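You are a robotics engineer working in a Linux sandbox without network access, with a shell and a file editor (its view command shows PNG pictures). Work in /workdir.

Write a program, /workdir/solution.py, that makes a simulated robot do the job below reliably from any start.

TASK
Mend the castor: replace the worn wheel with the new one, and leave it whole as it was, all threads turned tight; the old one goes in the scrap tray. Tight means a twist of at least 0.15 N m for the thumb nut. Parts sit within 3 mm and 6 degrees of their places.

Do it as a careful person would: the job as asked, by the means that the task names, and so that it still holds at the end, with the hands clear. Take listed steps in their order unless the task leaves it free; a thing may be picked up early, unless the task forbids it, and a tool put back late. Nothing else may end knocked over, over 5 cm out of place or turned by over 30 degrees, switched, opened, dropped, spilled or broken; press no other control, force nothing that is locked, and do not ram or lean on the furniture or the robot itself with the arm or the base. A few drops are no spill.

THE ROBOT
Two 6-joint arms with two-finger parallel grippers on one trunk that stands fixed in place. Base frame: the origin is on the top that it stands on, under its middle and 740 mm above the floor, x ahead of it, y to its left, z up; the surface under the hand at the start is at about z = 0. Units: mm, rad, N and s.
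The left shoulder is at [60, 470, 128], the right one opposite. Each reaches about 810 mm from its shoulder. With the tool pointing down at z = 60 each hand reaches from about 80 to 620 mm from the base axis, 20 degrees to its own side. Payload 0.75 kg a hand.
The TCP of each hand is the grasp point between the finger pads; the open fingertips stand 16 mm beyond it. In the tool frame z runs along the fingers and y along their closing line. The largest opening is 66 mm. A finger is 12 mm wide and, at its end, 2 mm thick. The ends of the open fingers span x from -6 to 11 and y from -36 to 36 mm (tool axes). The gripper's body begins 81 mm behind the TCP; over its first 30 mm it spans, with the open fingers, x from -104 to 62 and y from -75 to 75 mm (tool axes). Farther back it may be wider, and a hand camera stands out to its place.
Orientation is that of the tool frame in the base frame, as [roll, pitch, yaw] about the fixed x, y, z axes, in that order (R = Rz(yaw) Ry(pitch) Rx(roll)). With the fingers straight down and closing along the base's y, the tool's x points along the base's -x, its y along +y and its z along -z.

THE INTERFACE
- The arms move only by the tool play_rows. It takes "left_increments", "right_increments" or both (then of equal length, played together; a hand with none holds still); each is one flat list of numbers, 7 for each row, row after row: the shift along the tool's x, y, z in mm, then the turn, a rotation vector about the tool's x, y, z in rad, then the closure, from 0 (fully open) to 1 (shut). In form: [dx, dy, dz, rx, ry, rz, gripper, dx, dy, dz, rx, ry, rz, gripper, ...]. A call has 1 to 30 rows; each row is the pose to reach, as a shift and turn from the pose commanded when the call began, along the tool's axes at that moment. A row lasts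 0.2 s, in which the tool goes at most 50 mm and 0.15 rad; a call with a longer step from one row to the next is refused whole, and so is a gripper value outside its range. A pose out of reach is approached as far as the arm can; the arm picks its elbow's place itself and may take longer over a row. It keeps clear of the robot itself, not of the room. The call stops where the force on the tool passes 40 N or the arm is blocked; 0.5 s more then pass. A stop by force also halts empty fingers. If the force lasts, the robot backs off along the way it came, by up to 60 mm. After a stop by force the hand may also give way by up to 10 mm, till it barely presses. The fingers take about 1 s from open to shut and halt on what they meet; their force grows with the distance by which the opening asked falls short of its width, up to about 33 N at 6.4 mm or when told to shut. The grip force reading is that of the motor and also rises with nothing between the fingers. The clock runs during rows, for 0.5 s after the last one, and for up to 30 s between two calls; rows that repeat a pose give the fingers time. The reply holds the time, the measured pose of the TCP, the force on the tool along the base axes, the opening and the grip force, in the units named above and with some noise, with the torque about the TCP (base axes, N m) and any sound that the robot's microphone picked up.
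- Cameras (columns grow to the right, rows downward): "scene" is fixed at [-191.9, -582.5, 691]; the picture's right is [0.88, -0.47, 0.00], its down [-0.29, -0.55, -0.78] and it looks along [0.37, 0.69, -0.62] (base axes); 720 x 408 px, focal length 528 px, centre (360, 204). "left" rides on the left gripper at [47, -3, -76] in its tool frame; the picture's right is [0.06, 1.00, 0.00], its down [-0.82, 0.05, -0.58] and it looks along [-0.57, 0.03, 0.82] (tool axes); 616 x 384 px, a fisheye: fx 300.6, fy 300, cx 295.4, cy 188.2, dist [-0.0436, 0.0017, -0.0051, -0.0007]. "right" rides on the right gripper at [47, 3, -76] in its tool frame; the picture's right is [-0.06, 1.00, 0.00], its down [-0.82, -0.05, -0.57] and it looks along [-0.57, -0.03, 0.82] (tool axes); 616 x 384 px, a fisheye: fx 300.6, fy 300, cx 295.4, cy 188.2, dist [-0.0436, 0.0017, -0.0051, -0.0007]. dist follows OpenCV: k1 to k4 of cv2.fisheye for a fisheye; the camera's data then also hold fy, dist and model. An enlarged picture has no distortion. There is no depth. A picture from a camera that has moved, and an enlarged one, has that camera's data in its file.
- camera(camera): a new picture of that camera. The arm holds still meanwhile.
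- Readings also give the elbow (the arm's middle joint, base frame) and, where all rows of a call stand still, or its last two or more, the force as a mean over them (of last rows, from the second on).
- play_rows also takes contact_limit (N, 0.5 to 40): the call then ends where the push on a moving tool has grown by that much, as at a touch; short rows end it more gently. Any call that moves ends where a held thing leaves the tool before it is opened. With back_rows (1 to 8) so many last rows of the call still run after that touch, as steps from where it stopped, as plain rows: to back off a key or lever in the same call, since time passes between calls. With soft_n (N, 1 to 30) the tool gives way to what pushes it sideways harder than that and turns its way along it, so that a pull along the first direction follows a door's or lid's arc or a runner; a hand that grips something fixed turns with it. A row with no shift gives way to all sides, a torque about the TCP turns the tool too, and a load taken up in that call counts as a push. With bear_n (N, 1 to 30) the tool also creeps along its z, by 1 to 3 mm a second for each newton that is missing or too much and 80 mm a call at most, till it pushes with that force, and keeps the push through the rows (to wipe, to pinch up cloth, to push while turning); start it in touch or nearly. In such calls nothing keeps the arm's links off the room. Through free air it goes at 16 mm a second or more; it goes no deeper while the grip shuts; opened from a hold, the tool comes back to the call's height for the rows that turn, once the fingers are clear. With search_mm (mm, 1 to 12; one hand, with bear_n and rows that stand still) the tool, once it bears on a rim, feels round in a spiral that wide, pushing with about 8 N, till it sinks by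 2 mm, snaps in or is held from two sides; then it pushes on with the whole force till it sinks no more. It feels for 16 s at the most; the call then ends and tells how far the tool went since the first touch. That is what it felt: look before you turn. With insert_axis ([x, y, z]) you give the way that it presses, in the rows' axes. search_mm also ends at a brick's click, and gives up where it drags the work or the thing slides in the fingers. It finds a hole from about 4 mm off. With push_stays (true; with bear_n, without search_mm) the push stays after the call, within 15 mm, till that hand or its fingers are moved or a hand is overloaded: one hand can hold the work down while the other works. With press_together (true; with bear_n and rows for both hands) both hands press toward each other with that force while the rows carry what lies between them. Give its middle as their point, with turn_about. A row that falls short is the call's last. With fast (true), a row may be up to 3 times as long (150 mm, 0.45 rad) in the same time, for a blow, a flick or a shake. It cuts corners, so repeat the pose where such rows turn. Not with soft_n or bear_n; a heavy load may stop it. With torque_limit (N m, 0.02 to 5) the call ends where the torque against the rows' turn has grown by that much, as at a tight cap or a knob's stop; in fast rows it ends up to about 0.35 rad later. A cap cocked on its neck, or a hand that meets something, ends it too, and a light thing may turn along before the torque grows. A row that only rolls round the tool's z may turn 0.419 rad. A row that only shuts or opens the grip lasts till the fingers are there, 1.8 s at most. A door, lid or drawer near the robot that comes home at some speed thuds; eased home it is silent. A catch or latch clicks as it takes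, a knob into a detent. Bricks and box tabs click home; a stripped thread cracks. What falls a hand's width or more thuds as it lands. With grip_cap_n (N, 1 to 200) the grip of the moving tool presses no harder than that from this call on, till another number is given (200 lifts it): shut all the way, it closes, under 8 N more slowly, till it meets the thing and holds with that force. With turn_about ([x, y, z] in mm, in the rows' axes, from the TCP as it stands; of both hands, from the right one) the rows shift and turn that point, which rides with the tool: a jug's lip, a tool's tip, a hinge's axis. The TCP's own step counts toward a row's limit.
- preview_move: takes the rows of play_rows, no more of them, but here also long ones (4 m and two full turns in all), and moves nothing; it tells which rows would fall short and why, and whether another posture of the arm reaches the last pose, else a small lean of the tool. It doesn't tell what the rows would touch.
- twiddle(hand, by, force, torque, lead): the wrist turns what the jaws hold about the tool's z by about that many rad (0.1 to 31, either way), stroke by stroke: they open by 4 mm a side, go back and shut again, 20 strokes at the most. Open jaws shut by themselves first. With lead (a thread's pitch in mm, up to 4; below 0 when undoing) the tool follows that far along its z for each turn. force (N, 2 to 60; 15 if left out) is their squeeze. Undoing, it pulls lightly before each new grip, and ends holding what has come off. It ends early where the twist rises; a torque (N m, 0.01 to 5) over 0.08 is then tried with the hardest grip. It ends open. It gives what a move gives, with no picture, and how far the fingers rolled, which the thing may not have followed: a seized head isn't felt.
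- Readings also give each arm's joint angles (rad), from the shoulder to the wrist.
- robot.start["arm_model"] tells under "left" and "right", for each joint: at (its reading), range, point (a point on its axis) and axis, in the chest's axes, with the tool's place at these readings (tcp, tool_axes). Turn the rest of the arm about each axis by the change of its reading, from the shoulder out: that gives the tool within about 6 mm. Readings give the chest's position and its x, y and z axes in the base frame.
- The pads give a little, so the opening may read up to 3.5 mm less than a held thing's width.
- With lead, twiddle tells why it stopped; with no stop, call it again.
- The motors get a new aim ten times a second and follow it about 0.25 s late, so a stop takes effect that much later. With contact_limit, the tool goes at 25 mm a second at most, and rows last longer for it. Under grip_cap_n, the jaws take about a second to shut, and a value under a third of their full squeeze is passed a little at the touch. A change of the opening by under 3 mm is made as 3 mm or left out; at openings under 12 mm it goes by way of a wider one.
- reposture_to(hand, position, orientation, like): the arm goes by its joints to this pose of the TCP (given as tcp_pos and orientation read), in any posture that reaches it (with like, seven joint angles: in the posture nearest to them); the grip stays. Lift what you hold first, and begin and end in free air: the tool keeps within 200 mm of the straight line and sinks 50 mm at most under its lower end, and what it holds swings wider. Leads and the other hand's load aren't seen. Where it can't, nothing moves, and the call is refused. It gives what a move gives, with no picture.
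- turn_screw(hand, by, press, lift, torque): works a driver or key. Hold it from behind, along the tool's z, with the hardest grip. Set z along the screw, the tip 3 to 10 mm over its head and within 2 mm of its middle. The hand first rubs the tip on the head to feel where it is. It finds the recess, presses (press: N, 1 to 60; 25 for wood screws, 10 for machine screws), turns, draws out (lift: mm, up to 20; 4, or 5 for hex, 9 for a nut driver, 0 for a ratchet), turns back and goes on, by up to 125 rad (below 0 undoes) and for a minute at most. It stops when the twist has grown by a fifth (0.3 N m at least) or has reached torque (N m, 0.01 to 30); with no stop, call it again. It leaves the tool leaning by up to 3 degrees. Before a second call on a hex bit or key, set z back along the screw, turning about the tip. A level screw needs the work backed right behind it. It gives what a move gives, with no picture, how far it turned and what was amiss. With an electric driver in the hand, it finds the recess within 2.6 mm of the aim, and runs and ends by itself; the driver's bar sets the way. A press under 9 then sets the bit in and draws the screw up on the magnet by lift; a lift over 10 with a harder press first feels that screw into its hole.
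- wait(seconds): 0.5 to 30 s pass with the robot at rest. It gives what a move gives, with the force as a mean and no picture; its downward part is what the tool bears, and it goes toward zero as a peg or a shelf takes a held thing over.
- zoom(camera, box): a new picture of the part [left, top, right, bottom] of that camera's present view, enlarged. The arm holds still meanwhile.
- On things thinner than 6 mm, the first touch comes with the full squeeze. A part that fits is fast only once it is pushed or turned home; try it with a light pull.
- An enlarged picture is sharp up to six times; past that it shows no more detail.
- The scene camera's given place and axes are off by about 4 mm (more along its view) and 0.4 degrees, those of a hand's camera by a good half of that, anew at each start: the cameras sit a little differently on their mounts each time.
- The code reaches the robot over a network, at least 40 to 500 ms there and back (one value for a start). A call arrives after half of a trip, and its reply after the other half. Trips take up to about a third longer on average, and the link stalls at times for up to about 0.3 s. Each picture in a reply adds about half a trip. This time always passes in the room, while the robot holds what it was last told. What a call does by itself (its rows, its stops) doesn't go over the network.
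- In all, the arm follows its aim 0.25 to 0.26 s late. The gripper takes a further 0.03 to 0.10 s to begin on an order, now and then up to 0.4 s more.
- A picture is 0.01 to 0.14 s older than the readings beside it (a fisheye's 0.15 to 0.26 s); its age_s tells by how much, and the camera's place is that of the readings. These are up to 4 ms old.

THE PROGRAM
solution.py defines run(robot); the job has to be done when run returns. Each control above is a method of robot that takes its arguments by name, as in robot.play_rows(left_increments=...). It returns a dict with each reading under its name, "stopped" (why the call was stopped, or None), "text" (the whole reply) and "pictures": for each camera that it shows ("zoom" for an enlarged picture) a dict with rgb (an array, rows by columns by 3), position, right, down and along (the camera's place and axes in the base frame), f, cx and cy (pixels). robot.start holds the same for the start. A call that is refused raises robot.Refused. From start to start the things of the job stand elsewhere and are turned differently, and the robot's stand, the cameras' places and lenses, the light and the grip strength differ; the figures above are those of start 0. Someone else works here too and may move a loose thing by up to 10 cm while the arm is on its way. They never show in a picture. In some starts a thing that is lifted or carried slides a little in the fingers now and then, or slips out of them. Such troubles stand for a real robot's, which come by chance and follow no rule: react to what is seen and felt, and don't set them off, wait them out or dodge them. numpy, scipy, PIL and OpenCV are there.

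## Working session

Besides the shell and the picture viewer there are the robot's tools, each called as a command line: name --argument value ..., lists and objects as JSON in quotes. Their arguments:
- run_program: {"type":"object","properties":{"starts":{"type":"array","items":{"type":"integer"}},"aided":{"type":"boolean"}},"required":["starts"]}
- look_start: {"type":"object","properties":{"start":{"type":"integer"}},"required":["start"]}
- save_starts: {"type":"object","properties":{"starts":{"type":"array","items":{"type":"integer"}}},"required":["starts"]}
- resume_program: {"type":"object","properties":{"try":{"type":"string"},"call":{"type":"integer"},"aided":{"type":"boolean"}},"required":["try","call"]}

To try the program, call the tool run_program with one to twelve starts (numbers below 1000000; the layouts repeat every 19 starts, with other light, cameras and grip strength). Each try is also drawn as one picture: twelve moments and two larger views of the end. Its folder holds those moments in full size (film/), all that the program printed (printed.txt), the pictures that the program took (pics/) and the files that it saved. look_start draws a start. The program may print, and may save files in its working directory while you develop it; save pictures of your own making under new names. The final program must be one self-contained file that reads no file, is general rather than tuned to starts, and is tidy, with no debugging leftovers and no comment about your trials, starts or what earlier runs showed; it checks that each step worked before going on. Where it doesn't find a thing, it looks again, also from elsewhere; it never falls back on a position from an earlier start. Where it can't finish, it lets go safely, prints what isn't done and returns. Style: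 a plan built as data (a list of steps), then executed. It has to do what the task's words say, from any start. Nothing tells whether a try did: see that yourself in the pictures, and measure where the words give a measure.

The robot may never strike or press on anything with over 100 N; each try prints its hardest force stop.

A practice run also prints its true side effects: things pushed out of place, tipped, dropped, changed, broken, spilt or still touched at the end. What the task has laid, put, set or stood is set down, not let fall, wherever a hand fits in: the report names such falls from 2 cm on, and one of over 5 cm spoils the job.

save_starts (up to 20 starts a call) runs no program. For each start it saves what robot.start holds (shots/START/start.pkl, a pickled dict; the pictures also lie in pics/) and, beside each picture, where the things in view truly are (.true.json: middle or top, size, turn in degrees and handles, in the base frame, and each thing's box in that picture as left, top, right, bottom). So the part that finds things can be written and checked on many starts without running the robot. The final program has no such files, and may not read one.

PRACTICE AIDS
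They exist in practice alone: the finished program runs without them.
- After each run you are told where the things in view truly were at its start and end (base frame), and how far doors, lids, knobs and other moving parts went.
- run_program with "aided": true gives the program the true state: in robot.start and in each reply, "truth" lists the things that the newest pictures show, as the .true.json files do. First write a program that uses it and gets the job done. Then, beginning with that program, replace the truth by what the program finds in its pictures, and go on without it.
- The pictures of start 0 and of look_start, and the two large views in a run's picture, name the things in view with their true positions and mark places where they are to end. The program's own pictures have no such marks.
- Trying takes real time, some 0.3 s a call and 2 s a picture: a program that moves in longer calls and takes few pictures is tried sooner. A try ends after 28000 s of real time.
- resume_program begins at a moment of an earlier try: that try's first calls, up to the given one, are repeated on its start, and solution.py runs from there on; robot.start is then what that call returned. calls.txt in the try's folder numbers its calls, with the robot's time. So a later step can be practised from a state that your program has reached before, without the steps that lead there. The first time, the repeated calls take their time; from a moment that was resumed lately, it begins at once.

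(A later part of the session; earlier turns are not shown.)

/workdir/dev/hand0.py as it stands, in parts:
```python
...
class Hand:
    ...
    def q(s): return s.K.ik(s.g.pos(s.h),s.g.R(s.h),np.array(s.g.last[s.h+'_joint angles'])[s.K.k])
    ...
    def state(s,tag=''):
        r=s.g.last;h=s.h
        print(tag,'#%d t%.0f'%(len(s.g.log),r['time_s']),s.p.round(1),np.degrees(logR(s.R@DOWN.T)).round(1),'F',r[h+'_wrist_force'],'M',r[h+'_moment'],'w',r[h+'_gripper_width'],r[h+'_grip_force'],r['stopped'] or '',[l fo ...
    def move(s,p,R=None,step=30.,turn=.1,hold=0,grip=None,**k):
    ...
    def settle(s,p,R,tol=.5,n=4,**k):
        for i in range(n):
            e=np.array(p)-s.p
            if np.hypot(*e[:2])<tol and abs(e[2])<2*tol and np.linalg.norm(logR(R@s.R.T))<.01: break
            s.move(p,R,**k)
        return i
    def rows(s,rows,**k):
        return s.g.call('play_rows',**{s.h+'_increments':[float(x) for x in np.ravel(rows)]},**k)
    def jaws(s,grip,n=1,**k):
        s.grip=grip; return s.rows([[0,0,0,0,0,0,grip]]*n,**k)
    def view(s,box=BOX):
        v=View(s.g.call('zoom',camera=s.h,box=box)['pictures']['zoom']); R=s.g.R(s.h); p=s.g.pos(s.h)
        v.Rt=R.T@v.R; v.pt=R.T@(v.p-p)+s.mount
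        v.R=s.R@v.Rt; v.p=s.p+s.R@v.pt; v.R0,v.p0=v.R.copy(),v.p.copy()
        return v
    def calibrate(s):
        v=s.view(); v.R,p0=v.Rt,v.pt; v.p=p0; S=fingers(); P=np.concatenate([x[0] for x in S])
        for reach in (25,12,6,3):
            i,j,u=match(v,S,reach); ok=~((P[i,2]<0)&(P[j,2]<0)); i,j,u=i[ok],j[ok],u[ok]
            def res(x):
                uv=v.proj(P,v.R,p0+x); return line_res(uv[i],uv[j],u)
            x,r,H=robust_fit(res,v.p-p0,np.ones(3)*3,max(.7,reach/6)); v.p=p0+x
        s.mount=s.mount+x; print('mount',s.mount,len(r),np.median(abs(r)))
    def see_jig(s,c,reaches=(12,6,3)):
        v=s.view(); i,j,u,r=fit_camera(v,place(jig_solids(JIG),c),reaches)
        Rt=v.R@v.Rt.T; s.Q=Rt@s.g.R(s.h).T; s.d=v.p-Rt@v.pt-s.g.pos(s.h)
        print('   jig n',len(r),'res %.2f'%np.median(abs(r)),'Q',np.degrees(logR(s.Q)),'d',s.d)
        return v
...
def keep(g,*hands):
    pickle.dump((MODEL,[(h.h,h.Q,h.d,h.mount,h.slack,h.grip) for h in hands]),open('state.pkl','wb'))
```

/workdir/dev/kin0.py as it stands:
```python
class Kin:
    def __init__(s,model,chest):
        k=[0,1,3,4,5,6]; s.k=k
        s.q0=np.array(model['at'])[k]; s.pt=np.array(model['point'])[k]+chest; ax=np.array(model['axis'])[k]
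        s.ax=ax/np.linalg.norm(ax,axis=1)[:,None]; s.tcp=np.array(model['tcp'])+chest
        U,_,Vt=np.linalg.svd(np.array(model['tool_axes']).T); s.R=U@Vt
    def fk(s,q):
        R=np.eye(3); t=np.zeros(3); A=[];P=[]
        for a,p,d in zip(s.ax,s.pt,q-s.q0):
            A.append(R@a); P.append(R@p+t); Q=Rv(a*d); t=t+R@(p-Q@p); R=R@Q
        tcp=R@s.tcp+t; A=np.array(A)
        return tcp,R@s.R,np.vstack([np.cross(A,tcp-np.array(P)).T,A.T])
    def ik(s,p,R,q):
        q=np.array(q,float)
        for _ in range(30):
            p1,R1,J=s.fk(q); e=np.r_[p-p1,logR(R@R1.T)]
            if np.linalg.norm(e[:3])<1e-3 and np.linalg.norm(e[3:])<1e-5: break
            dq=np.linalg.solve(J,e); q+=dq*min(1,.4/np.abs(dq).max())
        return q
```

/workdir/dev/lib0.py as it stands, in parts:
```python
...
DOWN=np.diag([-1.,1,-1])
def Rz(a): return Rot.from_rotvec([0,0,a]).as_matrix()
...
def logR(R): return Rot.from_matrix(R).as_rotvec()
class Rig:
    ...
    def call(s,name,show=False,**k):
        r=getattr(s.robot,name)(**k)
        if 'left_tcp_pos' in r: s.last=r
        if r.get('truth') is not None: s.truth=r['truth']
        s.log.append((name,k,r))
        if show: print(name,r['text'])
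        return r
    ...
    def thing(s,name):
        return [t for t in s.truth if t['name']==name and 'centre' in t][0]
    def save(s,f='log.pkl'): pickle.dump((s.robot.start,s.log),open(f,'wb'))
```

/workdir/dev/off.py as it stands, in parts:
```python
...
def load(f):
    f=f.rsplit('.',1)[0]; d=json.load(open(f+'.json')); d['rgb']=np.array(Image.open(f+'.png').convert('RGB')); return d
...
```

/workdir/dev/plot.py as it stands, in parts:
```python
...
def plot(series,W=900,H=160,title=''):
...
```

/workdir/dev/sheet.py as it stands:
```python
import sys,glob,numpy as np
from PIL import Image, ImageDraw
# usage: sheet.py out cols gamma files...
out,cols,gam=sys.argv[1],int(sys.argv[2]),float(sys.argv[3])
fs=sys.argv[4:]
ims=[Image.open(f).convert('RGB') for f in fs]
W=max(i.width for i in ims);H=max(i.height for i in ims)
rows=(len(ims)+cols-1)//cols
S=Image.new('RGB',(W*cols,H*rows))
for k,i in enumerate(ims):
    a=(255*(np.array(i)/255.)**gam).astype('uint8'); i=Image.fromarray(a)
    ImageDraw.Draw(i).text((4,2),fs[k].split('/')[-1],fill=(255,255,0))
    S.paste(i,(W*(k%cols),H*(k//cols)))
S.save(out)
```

View /workdir/v/a.png

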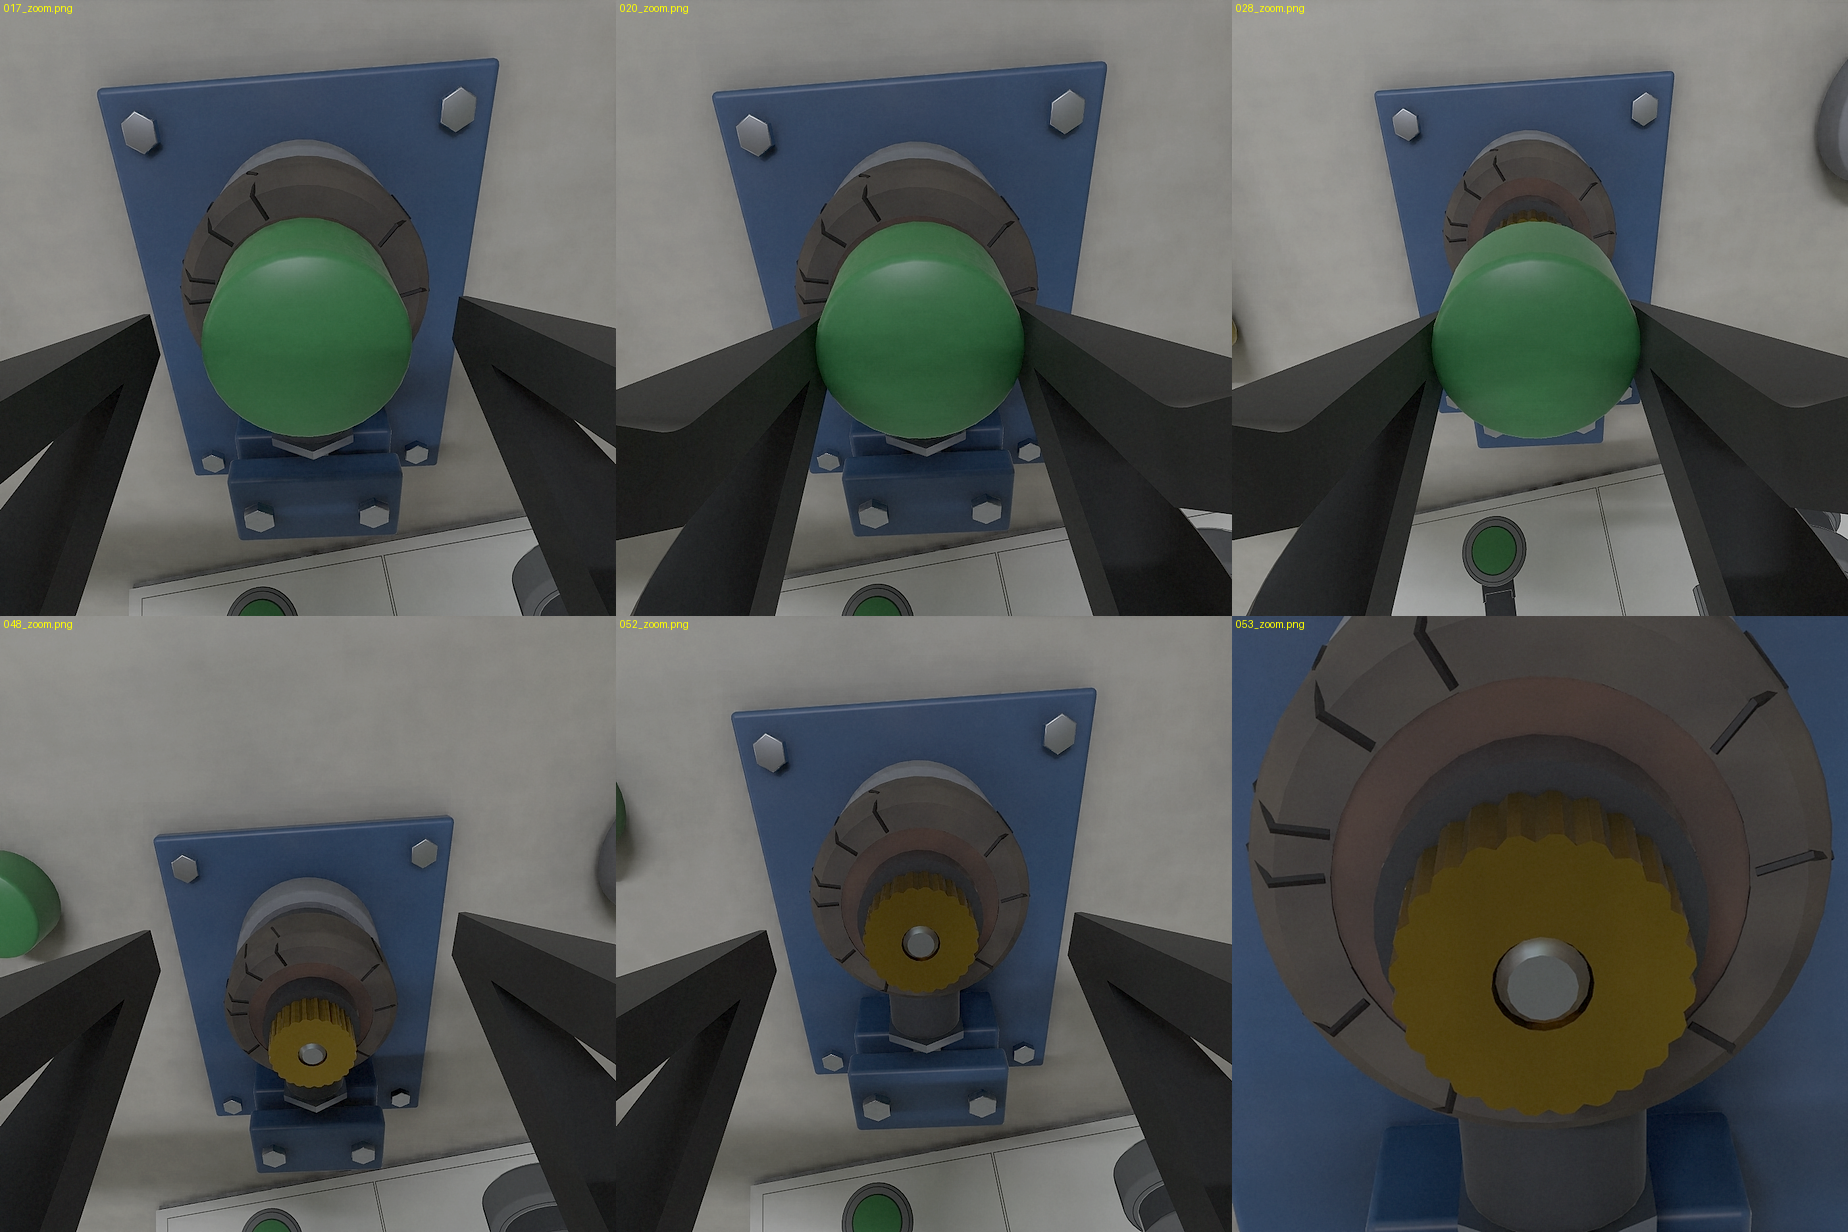

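```bash
cd /workdir; cat >> dev/hand0.py <<'E'
def restore(robot,run):
    global MODEL
    g=Rig(robot); g.call('wait',seconds=.5)
    MODEL,hs=pickle.load(open('/workdir/runs/%s/state.pkl'%run,'rb')); out=[]
    for h,*a in hs:
        H=Hand(g,h); H.Q,H.d,H.mount,H.slack,H.grip=a; out.append(H)
    return (g,*out)
def show(g,*names):
    for t in g.truth:
        if 'centre' in t and t['name'] in names: print('      ',t['name'],t['centre'],t['yaw'],t['tilt'],t['foot_top_z'])
E
cat > dev/e6.py <<'E'
def run(robot):
    g,L,H=restore(robot,'009_start3'); c=np.array([240,-20,0.]); off=np.array([2.7,0,0])
    for i in range(4):
        H.move(c+off+[0,0,100.5],DOWN,step=5,hold=2); H.state('settle')
    g.call('wait',seconds=1); H.state('wait')
    H.jaws(.45,1); H.state('narrow')
    H.see_jig(c)
    for i in range(5):
        r=g.call('twiddle',hand='right',by=-12.,lead=-1.25,force=15); H.state('tw'); H.see_jig(c); show(g,'thumb nut','spacer')
        if r['right_gripper_width']<27: break
    keep(g,L,H)
E
cat dev/lib0.py dev/kin0.py dev/vis0.py dev/hand0.py dev/e6.py > solution.py
```

```text
(no output)
```

resume_program --try "009_start3" --call 46 --aided true

```text
start 3: the program ran to its end; ended at 421 s after 18 calls; force stops 0; side effects: none; picture: runs/010_start3/film.png
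truly, at the start (base frame, mm): new wheel middle [212.0, 132.0, 11.0], turned -49.0 degrees; hub cap middle [240.0, -20.0, 87.0], turned -90.0 degrees; worn wheel middle [240.0, -20.0, 63.0], turned -90.0 degrees; scrap tray top [240.0, -260.0, 4.0], turned -90.0 degrees; leaflet middle [497.0, 86.0, 133.0], turned -77.0 degrees; scrap tray middle [240.0, -260.0, 20.0], turned -90.0 degrees
truly, at the end (base frame, mm): new wheel middle [212.0, 132.0, 11.0], turned -49.0 degrees; spacer middle [240.0, -20.0, 78.0], turned 15.0 degrees; thumb nut middle [240.0, -20.0, 92.0], turned -31.0 degrees; hub cap middle [217.0, -149.0, 13.0], turned -90.0 degrees; worn wheel middle [240.0, -20.0, 63.0], turned -83.0 degrees; scrap tray top [240.0, -280.0, 4.0], turned -89.0 degrees; leaflet middle [497.0, 86.0, 133.0], turned -77.0 degrees; scrap tray middle [240.0, -280.0, 20.0], turned -89.0 degrees
settle #2 t52 [242.  -17.1 102.3] [ 0.5 -0.4  0.2] F [-0.1, 0.9, 2.5] M [-0.16, 0.02, -0.03] w 65.9 0.0  
settle #3 t54 [243.  -18.9 100.5] [0.3 0.  0.3] F [-1.3, -0.6, 1.0] M [0.11, -0.07, -0.01] w 65.9 0.0  
settle #4 t55 [242.4 -21.2  99.4] [-0.4  0.3  0. ] F [-1.7, -4.3, -0.5] M [0.13, -0.03, -0.02] w 65.9 0.1  
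settle #5 t56 [242.7 -21.   99.4] [-0.4  0.2  0. ] F [0.2, 2.0, -1.6] M [0.14, -0.05, 0.02] w 65.9 0.1  
wait #6 t58 [242.8 -20.9  99.9] [-0.3  0.2  0. ] F [0.8, 1.3, -1.5] M [0.08, 0.03, 0.01] w 65.9 0.1  
narrow #7 t60 [242.8 -20.7  99.9] [-0.3  0.  -0. ] F [1.2, 2.3, -1.1] M [-0.02, 0.06, 0.01] w 35.9 0.1  
   jig n 517 res 0.14 Q [1.15 0.98 3.25] d [-4.2   2.52 -1.61]
tw #9 t138 [238.2 -20.1 103.4] [   0.9    0.2 -140.6] F [-0.7, -2.0, -0.8] M [0.07, -0.05, 0.08] w 65.6 0.0  ['fingers rolled: -11.17', 'strokes: 5']
   jig n 215 res 0.06 Q [1.2  0.73 3.3 ] d [-1.74  2.66 -1.88]
       spacer [240.0, -20.0, 78.0] -90.0 0 [74.0, 82.0]
       thumb nut [240.0, -20.0, 90.0] 148.0 0 [85.0, 96.0]
tw #11 t224 [241.2 -19.4  89.1] [   1.4   -0.6 -116.8] F [1.8, 4.1, 1.1] M [-0.17, 0.04, -0.03] w 65.9 0.0  ['fingers rolled: -6.301', 'strokes: 4']
   jig n 174 res 0.10 Q [1.61 0.67 3.25] d [-2.08  2.35 -1.67]
       spacer [240.0, -20.0, 78.0] -89.0 0 [74.0, 82.0]
       thumb nut [240.0, -20.0, 91.0] 149.0 0 [86.0, 97.0]
tw #13 t290 [240.2 -19.5  92.4] [   1.7   -0.1 -129.4] F [-1.2, -0.6, -0.4] M [0.03, -0.1, 0.01] w 65.9 0.2  ['fingers rolled: -9.076', 'strokes: 4']
   jig n 172 res 0.08 Q [1.81 0.68 3.26] d [-1.84  1.66 -1.61]
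       spacer [240.0, -19.0, 78.0] 10.0 0 [74.0, 82.0]
       thumb nut [240.0, -20.0, 91.0] 149.0 0 [86.0, 97.0]
tw #15 t355 [241.6 -19.9  94.6] [   1.3    0.6 -132.1] F [1.9, 2.7, 1.0] M [-0.14, 0.06, -0.01] w 65.9 0.0  ['fingers rolled: -6.109', 'strokes: 5']
   jig n 176 res 0.06 Q [1.43 0.72 3.27] d [-2.16  2.49 -1.5 ]
       spacer [240.0, -20.0, 78.0] 9.0 0 [74.0, 82.0]
       thumb nut [240.0, -20.0, 91.0] 149.0 0 [86.0, 97.0]
tw #17 t421 [240.1 -20.2  97.3] [   0.8    0.1 -129.4] F [-0.2, -1.0, -1.3] M [0.06, -0.05, 0.0] w 65.6 0.0  ['fingers rolled: -9.425', 'strokes: 4']
   jig n 179 res 0.07 Q [1.43 0.86 3.3 ] d [-1.75  2.53 -1.52]
       spacer [240.0, -20.0, 78.0] 15.0 0 [74.0, 82.0]
       thumb nut [240.0, -20.0, 92.0] -31.0 0 [86.0, 97.0]
```

```bash
cd /workdir; cat > dev/e7.py <<'E'
def run(robot):
    g,L,H=restore(robot,'009_start3'); c=np.array([240,-20,0.])
    H.move(c+[0,0,135],DOWN); data=[]
    rng=np.random.default_rng(1); K=H.K; qc=H.q()
    # single steps of each size from rest, joint by joint, watched over time
    def step(dq,hold):
        nonlocal qc
        cp,cR,_=K.fk(qc); qc=qc+dq; p,R,_=K.fk(qc)
        H.rows([[*(cR.T@(p-cp)),*logR(cR.T@R),0]]*(1+hold)); data.append((qc.copy(),H.q(),g.last['time_s']))
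    u=np.array([.5,2,-1,1,1,1])*.001
    for a in (10,-20,20,-10,4,4,-8,-4,8,-14,12):
        step(u*a,0)
        for i in range(4): step(u*0,0)
        step(u*0,15)
    pickle.dump(data,open('data.pkl','wb'))
E
cat dev/lib0.py dev/kin0.py dev/vis0.py dev/hand0.py dev/e7.py > solution.py
```

```text
(no output)
```

resume_program --try "009_start3" --call 46 --aided true

```text
start 3: the program ran to its end; ended at 144 s after 68 calls; force stops 0; side effects: none; picture: runs/011_start3/film.png
truly, at the start (base frame, mm): new wheel middle [212.0, 132.0, 11.0], turned -49.0 degrees; hub cap middle [240.0, -20.0, 87.0], turned -90.0 degrees; worn wheel middle [240.0, -20.0, 63.0], turned -90.0 degrees; scrap tray top [240.0, -260.0, 4.0], turned -90.0 degrees; leaflet middle [497.0, 86.0, 133.0], turned -77.0 degrees; scrap tray middle [240.0, -260.0, 20.0], turned -90.0 degrees
truly, at the end (base frame, mm): new wheel middle [212.0, 132.0, 11.0], turned -49.0 degrees; spacer middle [240.0, -20.0, 78.0], turned -90.0 degrees; thumb nut middle [240.0, -20.0, 88.0], turned -90.0 degrees; hub cap middle [217.0, -149.0, 13.0], turned -90.0 degrees; worn wheel middle [240.0, -20.0, 63.0], turned -90.0 degrees; scrap tray top [240.0, -280.0, 4.0], turned -89.0 degrees; leaflet middle [497.0, 86.0, 133.0], turned -77.0 degrees; scrap tray middle [240.0, -280.0, 20.0], turned -89.0 degrees
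```

```bash
cd /workdir; python3 - <<'E'
import pickle,numpy as np,sys,glob
sys.path.insert(0,'dev'); from plot import plot
from PIL import Image
D=pickle.load(open(sorted(glob.glob('runs/*/data.pkl'))[-1],'rb')); qc=np.array([d[0] for d in D])*1000; qm=np.array([d[1] for d in D])*1000
Image.fromarray(np.vstack([plot([qc[:,j]-qc[0,j],qm[:,j]-qc[0,j]],W=1200,title='q%d'%j) for j in range(6)])).save('v/a.png')
E
```

```text
(no output)
```

View /workdir/v/a.png

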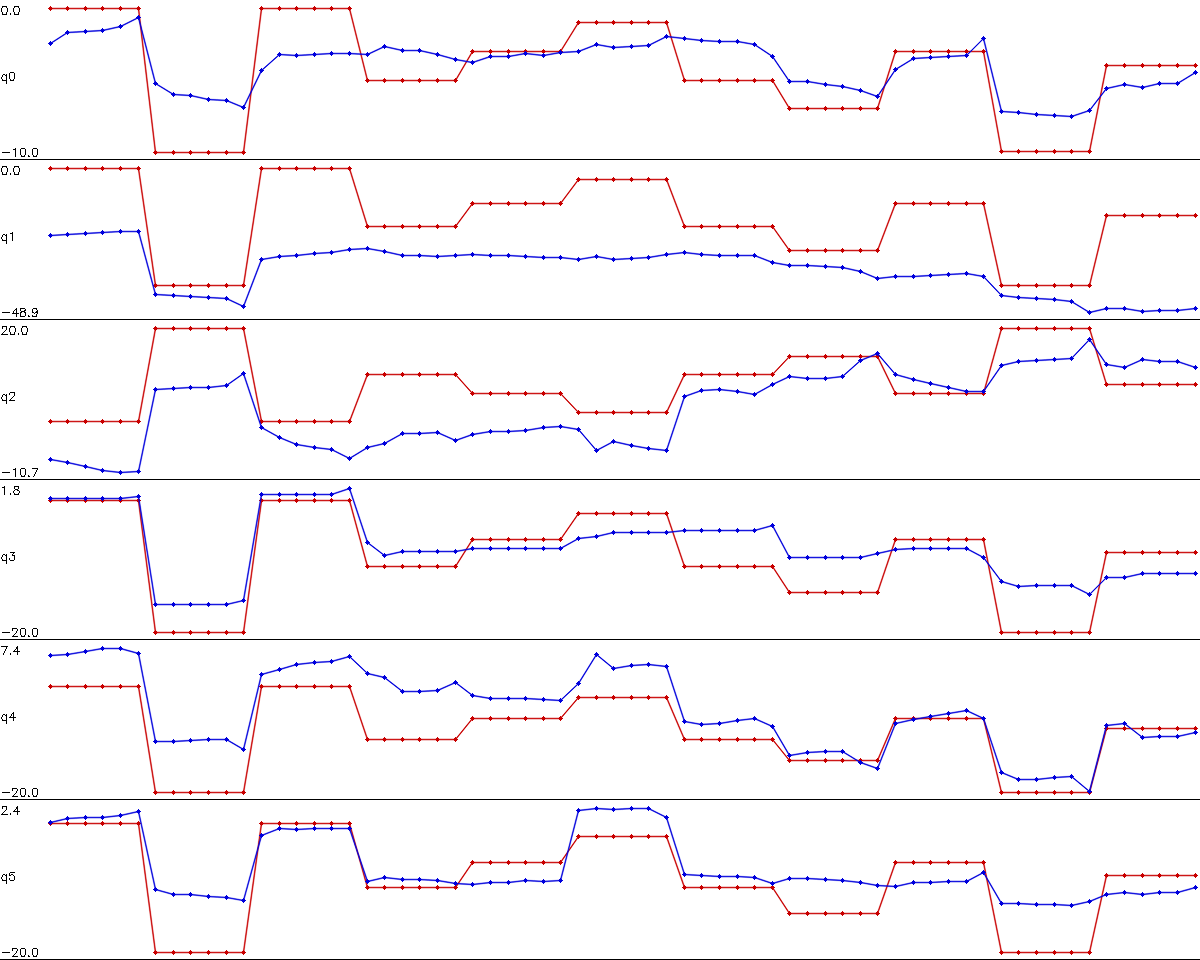

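```bash
cd /workdir; cat > dev/e8.py <<'E'
def run(robot):
    g,L,H=restore(robot,'009_start3'); c=np.array([240,-20,0.])
    rng=np.random.default_rng(1); K=H.K
    def joints(dqs):
        q=H.q(); cp,cR,_=K.fk(q); rows=[]
        for dq in dqs:
            p,R,_=K.fk(q+dq); rows.append([*(cR.T@(p-cp)),*logR(cR.T@R),0])
        H.rows(rows)
    def full(p): return K.ik(p-H.d,H.Q.T@DOWN,H.q())-H.q()
    def part(p,idx):
        J=K.fk(H.q())[2][:3,idx]; dq=np.zeros(6); dq[idx]=np.linalg.solve(J,p-H.p); return dq
    AMP=np.array([.005,.035,-.018,.008,.008,.008])
    def dith(dq,amp=AMP): return [dq+amp*a for a in (1,-1,.85,-.7,.55,-.45,.35,-.25,.15,-.08,0)]
    W=np.array([0,0,0,1,1,0.])
    S={'plain':lambda p,i:joints([full(p)]),
       'dither':lambda p,i:joints(dith(full(p))),
       'dither2+wrist':lambda p,i:joints(dith(full(p)) if i<2 else [part(p,[1,3,4])]),
       'dither2+wristdither':lambda p,i:joints(dith(full(p)) if i<2 else dith(part(p,[1,3,4]),AMP*W)),
       }
    for name,f in S.items():
        E=[]
        for k in range(6):
            p=c+[0,0,125]+rng.normal(size=3)*[6,6,3]
            joints([full(p+[0,0,25])]*2); joints([full(p)]*2); e=[H.p-p]
            for i in range(5): f(p,i); e.append(H.p-p)
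            E.append(e)
        E=np.array(E); print(name,'\n  lat',np.sqrt(np.mean(E[...,0]**2+E[...,1]**2,0)),'max',np.hypot(E[...,0],E[...,1]).max(0),'\n  z  ',np.sqrt(np.mean(E[...,2]**2,0)))
E
cat dev/lib0.py dev/kin0.py dev/vis0.py dev/hand0.py dev/e8.py > solution.py
```

```text
(no output)
```

resume_program --try "009_start3" --call 46 --aided true

```text
start 3: the program ran to its end; ended at 358 s after 169 calls; force stops 0; side effects: none; picture: runs/012_start3/film.png
truly, at the start (base frame, mm): new wheel middle [212.0, 132.0, 11.0], turned -49.0 degrees; hub cap middle [240.0, -20.0, 87.0], turned -90.0 degrees; worn wheel middle [240.0, -20.0, 63.0], turned -90.0 degrees; scrap tray top [240.0, -260.0, 4.0], turned -90.0 degrees; leaflet middle [497.0, 86.0, 133.0], turned -77.0 degrees; scrap tray middle [240.0, -260.0, 20.0], turned -90.0 degrees
truly, at the end (base frame, mm): new wheel middle [212.0, 132.0, 11.0], turned -49.0 degrees; spacer middle [240.0, -20.0, 78.0], turned -90.0 degrees; thumb nut middle [240.0, -20.0, 88.0], turned -90.0 degrees; hub cap middle [217.0, -149.0, 13.0], turned -90.0 degrees; worn wheel middle [240.0, -20.0, 63.0], turned -90.0 degrees; scrap tray top [240.0, -280.0, 4.0], turned -89.0 degrees; leaflet middle [497.0, 86.0, 133.0], turned -77.0 degrees; scrap tray middle [240.0, -280.0, 20.0], turned -89.0 degrees
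plain 
  lat [2.18 0.9  1.32 1.27 1.08 1.29] max [2.5  1.35 2.2  1.83 1.77 2.02] 
  z   [6.6  2.77 2.15 1.18 1.03 1.29]
dither 
  lat [2.46 1.91 1.21 1.45 1.19 0.86] max [3.95 2.6  1.82 2.3  1.57 1.2 ] 
  z   [5.   5.94 1.17 0.6  1.24 1.52]
dither2+wrist 
  lat [1.3  1.1  1.34 0.46 0.87 0.99] max [1.97 1.38 2.04 0.69 1.36 1.57] 
  z   [7.41 5.13 1.76 1.39 1.18 0.61]
dither2+wristdither 
  lat [1.87 1.38 0.91 0.84 0.55 0.65] max [2.76 1.57 1.83 1.52 0.69 1.26] 
  z   [6.74 5.37 1.84 1.86 0.91 0.48]
```

```bash
cd /workdir; sed -i 's/^SLACK=.*/SLACK=np.array([.001,.009,.003,.001,.001,.001])/' dev/hand0.py; cat >> dev/hand0.py <<'E'
def roll(H,a,grip=None,dz=0,**k):
    if grip is not None: H.grip=grip
    n=int(np.ceil(abs(a)/.4))
    return H.rows([[0,0,dz*i/n,0,0,a*i/n,H.grip] for i in range(1,n+1)],**k)
E
cat > dev/e9.py <<'E'
def run(robot):
    g,L,H=restore(robot,'009_start3'); c=np.array([240,-20,0.])
    H.move(c+[0,0,125],DOWN); H.jaws(.42)
    for a in (1.5,-2,-2,4):
        roll(H,a); H.state('roll q7=%.2f'%H.q()[5]); H.see_jig(c)
    R=Rz(-1.5)@DOWN
    H.settle(c+[0,0,110],R,step=8); H.settle(c+[0,0,101],R,step=4); H.state('at')
    for i in range(16):
        H.jaws(1,1); 
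        if i==0: H.state('shut')
        roll(H,-4.,dz=0); H.state('turned'); show(g,'thumb nut')
        nz=g.thing('thumb nut')['foot_top_z'][0]
        if nz>=91 or i%4==0: H.view([240,60,360,200])
        if nz>=93: break
        H.jaws(.42); roll(H,4.); 
        H.settle(c+[0,0,nz+18.5],R,tol=.9,n=3,step=4); H.state('   back')
    keep(g,L,H)
E
cat dev/lib0.py dev/kin0.py dev/vis0.py dev/hand0.py dev/e9.py > solution.py
```

```text
(no output)
```

resume_program --try "009_start3" --call 46 --aided true

```text
start 3: the program ran to its end; ended at 211 s after 104 calls; force stops 0; side effects: none; picture: runs/013_start3/film.png
truly, at the start (base frame, mm): new wheel middle [212.0, 132.0, 11.0], turned -49.0 degrees; hub cap middle [240.0, -20.0, 87.0], turned -90.0 degrees; worn wheel middle [240.0, -20.0, 63.0], turned -90.0 degrees; scrap tray top [240.0, -260.0, 4.0], turned -90.0 degrees; leaflet middle [497.0, 86.0, 133.0], turned -77.0 degrees; scrap tray middle [240.0, -260.0, 20.0], turned -90.0 degrees
truly, at the end (base frame, mm): new wheel middle [212.0, 132.0, 11.0], turned -49.0 degrees; spacer middle [240.0, -20.0, 78.0], turned -90.0 degrees; thumb nut middle [240.0, -20.0, 95.0], turned -53.0 degrees; hub cap middle [217.0, -149.0, 13.0], turned -90.0 degrees; worn wheel middle [240.0, -20.0, 63.0], turned -90.0 degrees; scrap tray top [240.0, -280.0, 4.0], turned -89.0 degrees; leaflet middle [497.0, 86.0, 133.0], turned -77.0 degrees; scrap tray middle [240.0, -280.0, 20.0], turned -89.0 degrees
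 0.1  -0.2 142.9] F [0.4, 0.6, -0.6] M [-0.16, 0.09, 0.01] w 23.8 33.0  
       thumb nut [240.0, -20.0, 94.0] -72.0 0 [89.0, 100.0]
   back #58 t138 [239.9 -19.5 108.6] [  0.2   0.1 -86.1] F [0.8, 2.4, 1.2] M [-0.01, 0.06, 0.03] w 38.6 0.0  
turned #60 t142 [238.4 -18.2 108.8] [  0.1  -0.4 142.8] F [0.0, 1.1, 3.3] M [0.12, 0.02, -0.02] w 24.6 32.7  
       thumb nut [240.0, -20.0, 95.0] 156.0 0 [90.0, 101.0]
   back #63 t146 [239.7 -19.6 107.4] [  0.1  -0.1 -85.8] F [1.4, 2.6, 1.7] M [-0.15, -0.02, 0.04] w 38.6 0.1  
turned #65 t150 [239.3 -19.1 107.5] [ -0.   -0.3 143.2] F [-0.6, 0.0, 0.1] M [0.13, -0.11, 0.02] w 24.6 33.1  
       thumb nut [240.0, -20.0, 96.0] 25.0 0 [90.0, 101.0]
   back #67 t154 [239.4 -19.6 107.1] [ -0.   -0.  -85.4] F [1.2, 3.5, 1.3] M [-0.16, 0.03, 0.01] w 38.6 0.1  
turned #69 t158 [239.6 -19.4 106.8] [ -0.1  -0.2 143.1] F [1.4, 3.4, 2.1] M [-0.08, -0.06, -0.01] w 23.8 33.1  
       thumb nut [240.0, -20.0, 95.0] -106.0 0 [90.0, 101.0]
   back #72 t163 [239.5 -19.8 107.3] [ -0.1  -0.1 -86.1] F [-0.4, 0.3, -2.3] M [0.05, -0.08, 0.01] w 37.8 0.0  
turned #74 t166 [240.3 -19.2 108.9] [ -0.   -0.3 142.3] F [0.1, 3.8, 0.5] M [0.02, -0.02, -0.01] w 24.8 33.3  
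       thumb nut [240.0, -20.0, 97.0] 121.0 0 [91.0, 102.0]
   back #78 t172 [239.7 -20.  108.9] [  0.1   0.1 -86.3] F [2.8, 9.1, 0.2] M [-0.1, 0.03, -0.02] w 37.8 0.1  
turned #80 t176 [239.1 -18.9 109.2] [  0.1  -0.6 142.7] F [1.1, 5.0, 0.4] M [0.17, 0.03, -0.02] w 24.3 33.6  
       thumb nut [240.0, -20.0, 96.0] -10.0 0 [90.0, 101.0]
   back #85 t182 [240.2 -19.5 108.2] [ -0.2  -0.1 -86.3] F [-1.0, -2.5, 1.1] M [-0.12, -0.01, 0.0] w 38.3 0.1  
turned #87 t186 [240.  -18.8 108.3] [  0.1   0.2 142.8] F [0.2, -3.0, 1.8] M [-0.06, -0.04, 0.0] w 24.0 32.7  
       thumb nut [240.0, -20.0, 96.0] -141.0 0 [90.0, 101.0]
   back #92 t192 [240.7 -20.4 106.9] [ -0.1  -0.5 -86.2] F [4.6, 9.7, 0.3] M [-0.11, 0.09, -0.02] w 38.1 0.1  
turned #94 t196 [238.7 -18.9 109.2] [ -0.2  -0.9 143.1] F [1.5, 6.1, -2.3] M [0.11, -0.08, 0.03] w 24.8 33.1  
       thumb nut [240.0, -21.0, 98.0] 87.0 1 [92.0, 103.0]
   back #97 t200 [239.5 -20.7 109.1] [  0.5  -0.1 -85.7] F [2.1, 4.3, 0.7] M [-0.17, 0.07, -0.05] w 37.8 0.0  
turned #99 t204 [238.9 -18.8 110.1] [ -0.1  -0.9 142.6] F [1.2, 3.9, -0.6] M [0.15, -0.05, 0.02] w 24.8 32.9  
       thumb nut [240.0, -20.0, 96.0] -54.0 1 [90.0, 102.0]
   back #104 t211 [240.5 -19.5 108.3] [ -0.1   0.1 -85.8] F [1.0, 5.5, -0.6] M [-0.12, 0.13, -0.01] w 37.8 0.1
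```

```bash
cd /workdir; R=$(ls -d runs/* | tail -1); head -22 $R/printed.txt | cut -c1-150;  python3 dev/sheet.py v/a.png 3 0.7 $(ls $R/pics/*_zoom.png | tail -6)
```

```text
roll q7=2.75 #4 t55 [241.2 -17.6 124.3] [  0.1  -0.2 -85.8] F [2.0, 4.8, -1.4] M [-0.02, -0.02, 0.0] w 37.8 0.1  
   jig n 421 res 0.11 Q [1.31 0.91 3.44] d [-2.77  3.16 -1.85]
roll q7=0.76 #6 t57 [241.9 -17.3 124.9] [ 0.2 -0.1 28.4] F [0.6, 0.5, -4.0] M [0.12, -0.1, 0.02] w 37.8 0.0  
   jig n 443 res 0.11 Q [1.08 0.86 3.37] d [-4.34  1.83 -1.64]
roll q7=-1.24 #8 t59 [241.  -17.5 125.5] [ -0.3  -0.6 142.7] F [3.9, 9.2, 1.1] M [-0.11, 0.05, 0.03] w 37.8 0.1  
   jig n 325 res 0.08 Q [1.24 0.73 3.35] d [-2.37  0.94 -1.38]
roll q7=2.74 #10 t62 [242.5 -19.1 126. ] [  0.6  -0.1 -85.3] F [0.1, 0.6, -2.6] M [0.04, -0.07, 0.0] w 37.8 0.0  
   jig n 414 res 0.11 Q [1.26 0.84 3.47] d [-2.63  3.27 -1.75]
at #16 t68 [240.  -20.3 100.1] [ -0.5  -0.3 -85.9] F [-2.9, -7.0, -1.0] M [0.11, -0.09, -0.03] w 37.8 0.1  
shut #17 t69 [240.1 -20.2 100.2] [ -0.5  -0.3 -85.9] F [-2.3, -4.4, 0.7] M [0.09, -0.08, 0.02] w 24.0 33.3  
turned #18 t72 [239.4 -18.6 100.8] [ -0.1   0.5 143.1] F [-1.0, -2.3, 3.1] M [0.11, -0.08, -0.04] w 23.8 32.6  
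       thumb nut [240.0, -20.0, 89.0] 141.0 0 [83.0, 94.0]
   back #24 t78 [240.6 -20.9 101.6] [  0.1  -0.1 -86.2] F [3.3, 8.2, -0.5] M [-0.12, 0.14, 0.01] w 37.8 0.0  
turned #26 t82 [239.7 -19.1 102.2] [  0.1  -0.8 142.6] F [1.4, 4.6, -1.6] M [0.04, 0.18, -0.02] w 23.8 32.8  
       thumb nut [240.0, -20.0, 90.0] 1.0 0 [84.0, 95.0]
   back #29 t87 [240.  -19.5 103.3] [  0.5   0.3 -86.1] F [-0.7, -3.1, -1.2] M [0.06, -0.08, 0.03] w 37.8 0.0  
turned #31 t91 [239.2 -18.7 104.1] [  0.5  -0.3 142. ] F [0.0, 1.1, 3.3] M [-0.06, 0.17, -0.05] w 24.8 33.4  
       thumb nut [240.0, -20.0, 90.0] -132.0 0 [85.0, 96.0]
   back #33 t95 [240.4 -19.3 103.7] [  0.2   0.3 -86.2] F [-0.3, -0.7, 0.1] M [0.07, -0.05, 0.03] w 37.8 0.0  
turned #35 t99 [239.8 -19.1 104.3] [  0.2  -0.4 141.8] F [0.7, 1.5, 4.4] M [-0.13, 0.18, -0.02] w 24.6 32.8  
       thumb nut [240.0, -20.0, 91.0] 97.0 0 [86.0, 97.0]
   back #37 t103 [240.1 -19.1 103.2] [  0.3   0.2 -86.2] F [0.7, 3.3, 1.4] M [-0.11, 0.03, 0.0] w 38.6 0.1  
```

View /workdir/v/a.png

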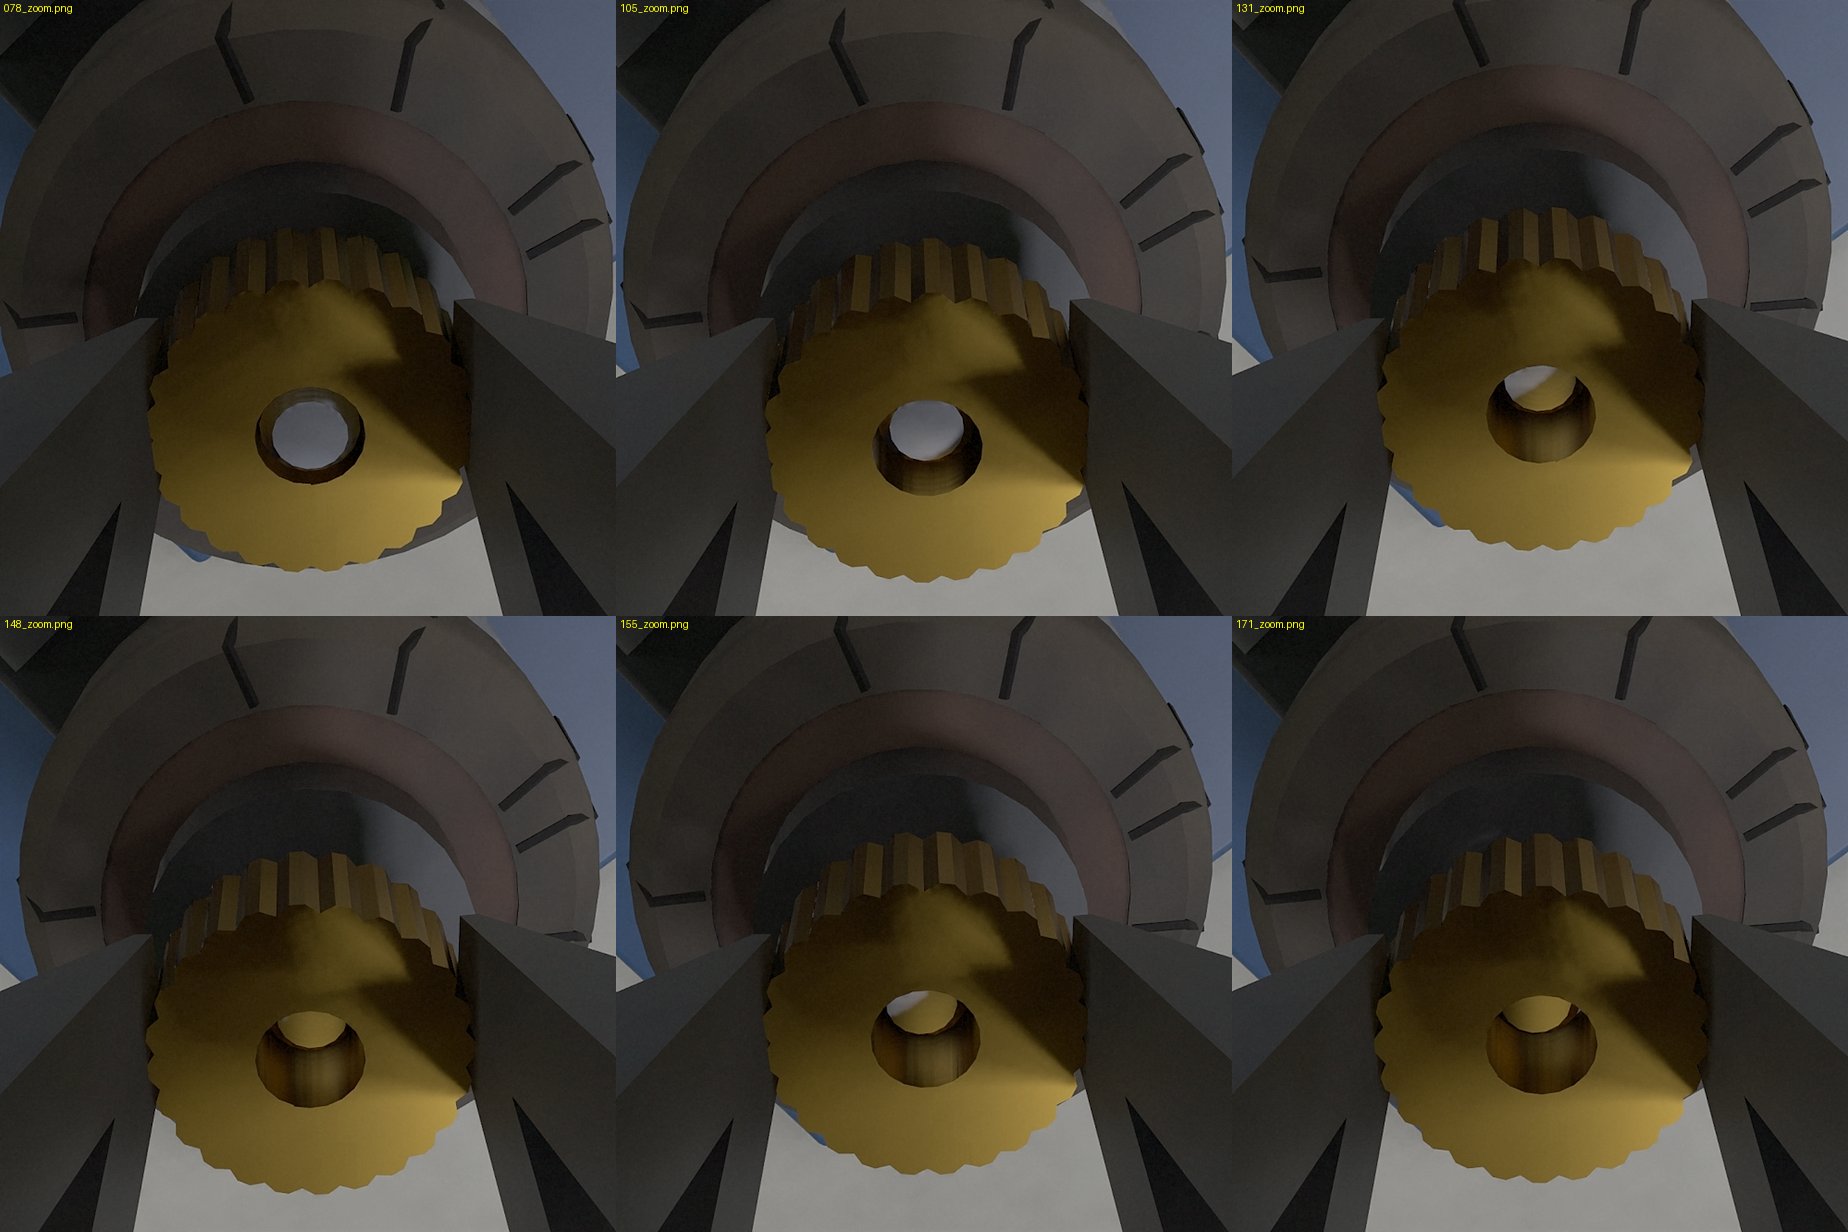

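```bash
cd /workdir; cat > dev/e10.py <<'E'
def run(robot):
    g,L,H=restore(robot,'013_start3'); c=np.array([240,-20,0.]); off=np.array([2.,0,0])
    def V(n): return np.array(g.thing(n)['centre'])*[1,1,0]
    def put(n,spot,z):
        H.move([*spot[:2],H.p[2]],DOWN); H.move([*spot[:2],z+25],DOWN,step=20); H.settle([*spot[:2],z+15],DOWN,tol=1.5)
        H.move([*spot[:2],z-14],DOWN,step=2,contact_limit=5); H.state('put'); show(g,n)
        H.jaws(max(0,1-(g.last['right_gripper_width']+14)/66)); H.move([*spot[:2],70],DOWN,step=15); H.view(); show(g,n); H.move([*spot[:2],140],DOWN)
    H.jaws(1); H.move(c+[0,0,135],H.R,step=4); H.state('nut up'); show(g,'thumb nut'); H.move(c+[0,0,135],DOWN); H.see_jig(c)
    put('thumb nut',[300,-140],18)
    H.move(c+[0,0,140],DOWN,grip=0); H.see_jig(c); H.jaws(.33)
    H.settle(c+off+[0,0,105],DOWN,step=8,tol=1); H.see_jig(c); H.settle(c+off+[0,0,92],DOWN,step=4,tol=1); H.state('spacer'); H.jaws(1); H.state(); H.view()
    H.move(c+off+[0,0,135],DOWN,step=3); H.state('up'); show(g,'spacer'); H.see_jig(c)
    put('spacer',[380,-150],18)
    H.move(c+[0,0,140],DOWN,grip=0); H.see_jig(c)
    H.settle(c+off+[0,0,100],DOWN,step=8,tol=1); H.see_jig(c); H.settle(c+off+[0,0,73],DOWN,step=4,tol=1); H.state('wheel'); H.jaws(1); H.state(); H.view()
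    H.move(c+off+[0,0,135],DOWN,step=3); H.state('up'); show(g,'worn wheel'); H.see_jig(c)
    put('worn wheel',[240,-280],25)
    for p in ([0,0,140],[-40,0,120],[0,0,120]):
        H.settle(c+p,DOWN,tol=2); H.see_jig(c)
    H.view([240,60,360,200])
    H.move([250,-300,200],DOWN)
    # the left hand fits the new wheel
    L.calibrate(); L.move(c+[0,0,200],DOWN); L.see_jig(c,(40,20,10,5,3)); L.move(c+[0,0,140],DOWN); L.see_jig(c)
    w=V('new wheel'); L.move(w+[0,0,140],DOWN); L.view(); L.settle(w+off+[0,0,60],DOWN,tol=1); L.view()
    L.settle(w+off+[0,0,21],DOWN,tol=1,step=5); L.state('at wheel'); L.view(); L.jaws(1); L.state(); show(g,'new wheel')
    L.move(w+[0,0,135],DOWN); L.move(c+off+[0,0,135],DOWN); L.see_jig(c); L.settle(c+off+[0,0,122],DOWN,n=6); L.see_jig(c); L.state('over'); show(g,'new wheel')
    keep(g,L,H)
E
cat dev/lib0.py dev/kin0.py dev/vis0.py dev/hand0.py dev/e10.py > solution.py
```

```text
(no output)
```

resume_program --try "013_start3" --call 150 --aided true

```text
start 3: the program ran to its end; ended at 329 s after 94 calls; force stops 0; side effects: castor wheel is still touched; picture: runs/014_start3/film.png
truly, at the start (base frame, mm): new wheel middle [212.0, 132.0, 11.0], turned -49.0 degrees; hub cap middle [240.0, -20.0, 87.0], turned -90.0 degrees; worn wheel middle [240.0, -20.0, 63.0], turned -90.0 degrees; scrap tray top [240.0, -260.0, 4.0], turned -90.0 degrees; leaflet middle [497.0, 86.0, 133.0], turned -77.0 degrees; scrap tray middle [240.0, -260.0, 20.0], turned -90.0 degrees
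truly, at the end (base frame, mm): new wheel middle [240.0, -21.0, 113.0], turned -50.0 degrees; spacer middle [380.0, -151.0, 4.0], turned -90.0 degrees; thumb nut middle [305.0, -136.0, 6.0], turned 35.0 degrees; hub cap middle [217.0, -149.0, 13.0], turned -90.0 degrees; worn wheel middle [240.0, -280.0, 15.0], turned -89.0 degrees; scrap tray top [240.0, -280.0, 4.0], turned -89.0 degrees; scrap tray middle [240.0, -280.0, 20.0], turned -89.0 degrees; leaflet middle [497.0, 86.0, 133.0], turned -77.0 degrees
9.7 33.2 stopped in row 12 (right hand): the force on the tool changed by as much as was asked; the commanded pose now lies on the row's line, as far along as the tool got ["stopped in row 12 (right hand): the force on the tool changed by as much as was asked; the commanded pose now lies on the row's line, as far along as the tool got"]
       spacer [381.0, -151.0, 4.0] -90.0 1 [0.0, 8.0]
       spacer [380.0, -151.0, 4.0] -90.0 0 [0.0, 8.0]
   jig n 535 res 0.10 Q [1.01 0.92 3.47] d [-4.56  2.22 -1.81]
   jig n 607 res 0.15 Q [1.15 0.94 3.24] d [-4.07  2.63 -1.62]
wheel #46 t272 [241.4 -21.1  71. ] [-0.4 -0.  -0.1] F [0.7, 2.4, -3.8] M [0.16, -0.03, 0.0] w 65.9 0.0  
 #47 t274 [241.3 -20.3  72.6] [-0.2 -0.3  0.2] F [4.3, 6.1, -0.9] M [-0.1, 0.07, -0.01] w 57.0 33.0  
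up #49 t279 [241.  -21.3 131.7] [-0.6 -0.   0.1] F [0.6, 1.9, -3.1] M [0.14, -0.07, 0.0] w 57.0 33.2  
       worn wheel [239.0, -21.0, 123.0] -88.0 0 [112.0, 134.0]
   jig n 338 res 0.15 Q [1.15 0.86 3.41] d [-4.6   2.46 -1.99]
put #54 t287 [ 239.9 -280.9   23.7] [-0.2  0.1 -0.1] F [1.1, 1.1, 0.6] M [0.06, -0.06, 0.02] w 57.0 33.2 stopped in row 9 (right hand): the force on the tool changed by as much as was asked; the commanded pose now lies on the row's line, as far along as the tool got ["stopped in row 9 (right hand): the force on the tool changed by as much as was asked; the commanded pose now lies on the row's line, as far along as the tool got"]
       worn wheel [240.0, -280.0, 15.0] -89.0 0 [4.0, 26.0]
       worn wheel [240.0, -280.0, 15.0] -89.0 0 [4.0, 26.0]
   jig n 546 res 0.10 Q [1.15 0.94 3.41] d [-4.16  2.69 -1.61]
   jig n 448 res 0.07 Q [1.04 1.06 3.29] d [-4.65  2.78 -1.34]
   jig n 583 res 0.12 Q [1.15 0.91 3.33] d [-4.37  2.52 -1.73]
mount [ 0.79  0.46 -4.79] 100 0.1732740536433643
   jig n 454 res 0.10 Q [ 2.99 -0.8  -2.4 ] d [ 2.47  6.36 -3.4 ]
   jig n 543 res 0.13 Q [ 3.03 -0.95 -2.88] d [ 2.29  5.71 -3.36]
at wheel #83 t318 [213.9 131.1  21.6] [0.1 0.1 0.2] F [2.5, -5.1, -0.4] M [0.15, 0.03, -0.04] w 65.9 0.1  
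 #85 t320 [213.8 132.   20.8] [-0. -0.  0.] F [1.4, -2.0, -0.4] M [-0.18, -0.11, 0.01] w 56.2 33.0  
       new wheel [212.0, 132.0, 11.0] -49.0 0 [0.0, 22.0]
   jig n 362 res 0.14 Q [ 2.92 -0.98 -2.82] d [ 2.65  6.75 -3.57]
   jig n 478 res 0.15 Q [ 2.96 -0.91 -2.9 ] d [ 2.73  5.71 -4.01]
over #94 t328 [242.  -20.7 122.1] [ 0.1  0.1 -0.1] F [0.8, -1.8, -4.4] M [-0.08, -0.01, 0.02] w 55.6 31.5  
       new wheel [240.0, -21.0, 113.0] -50.0 1 [102.0, 125.0]
```

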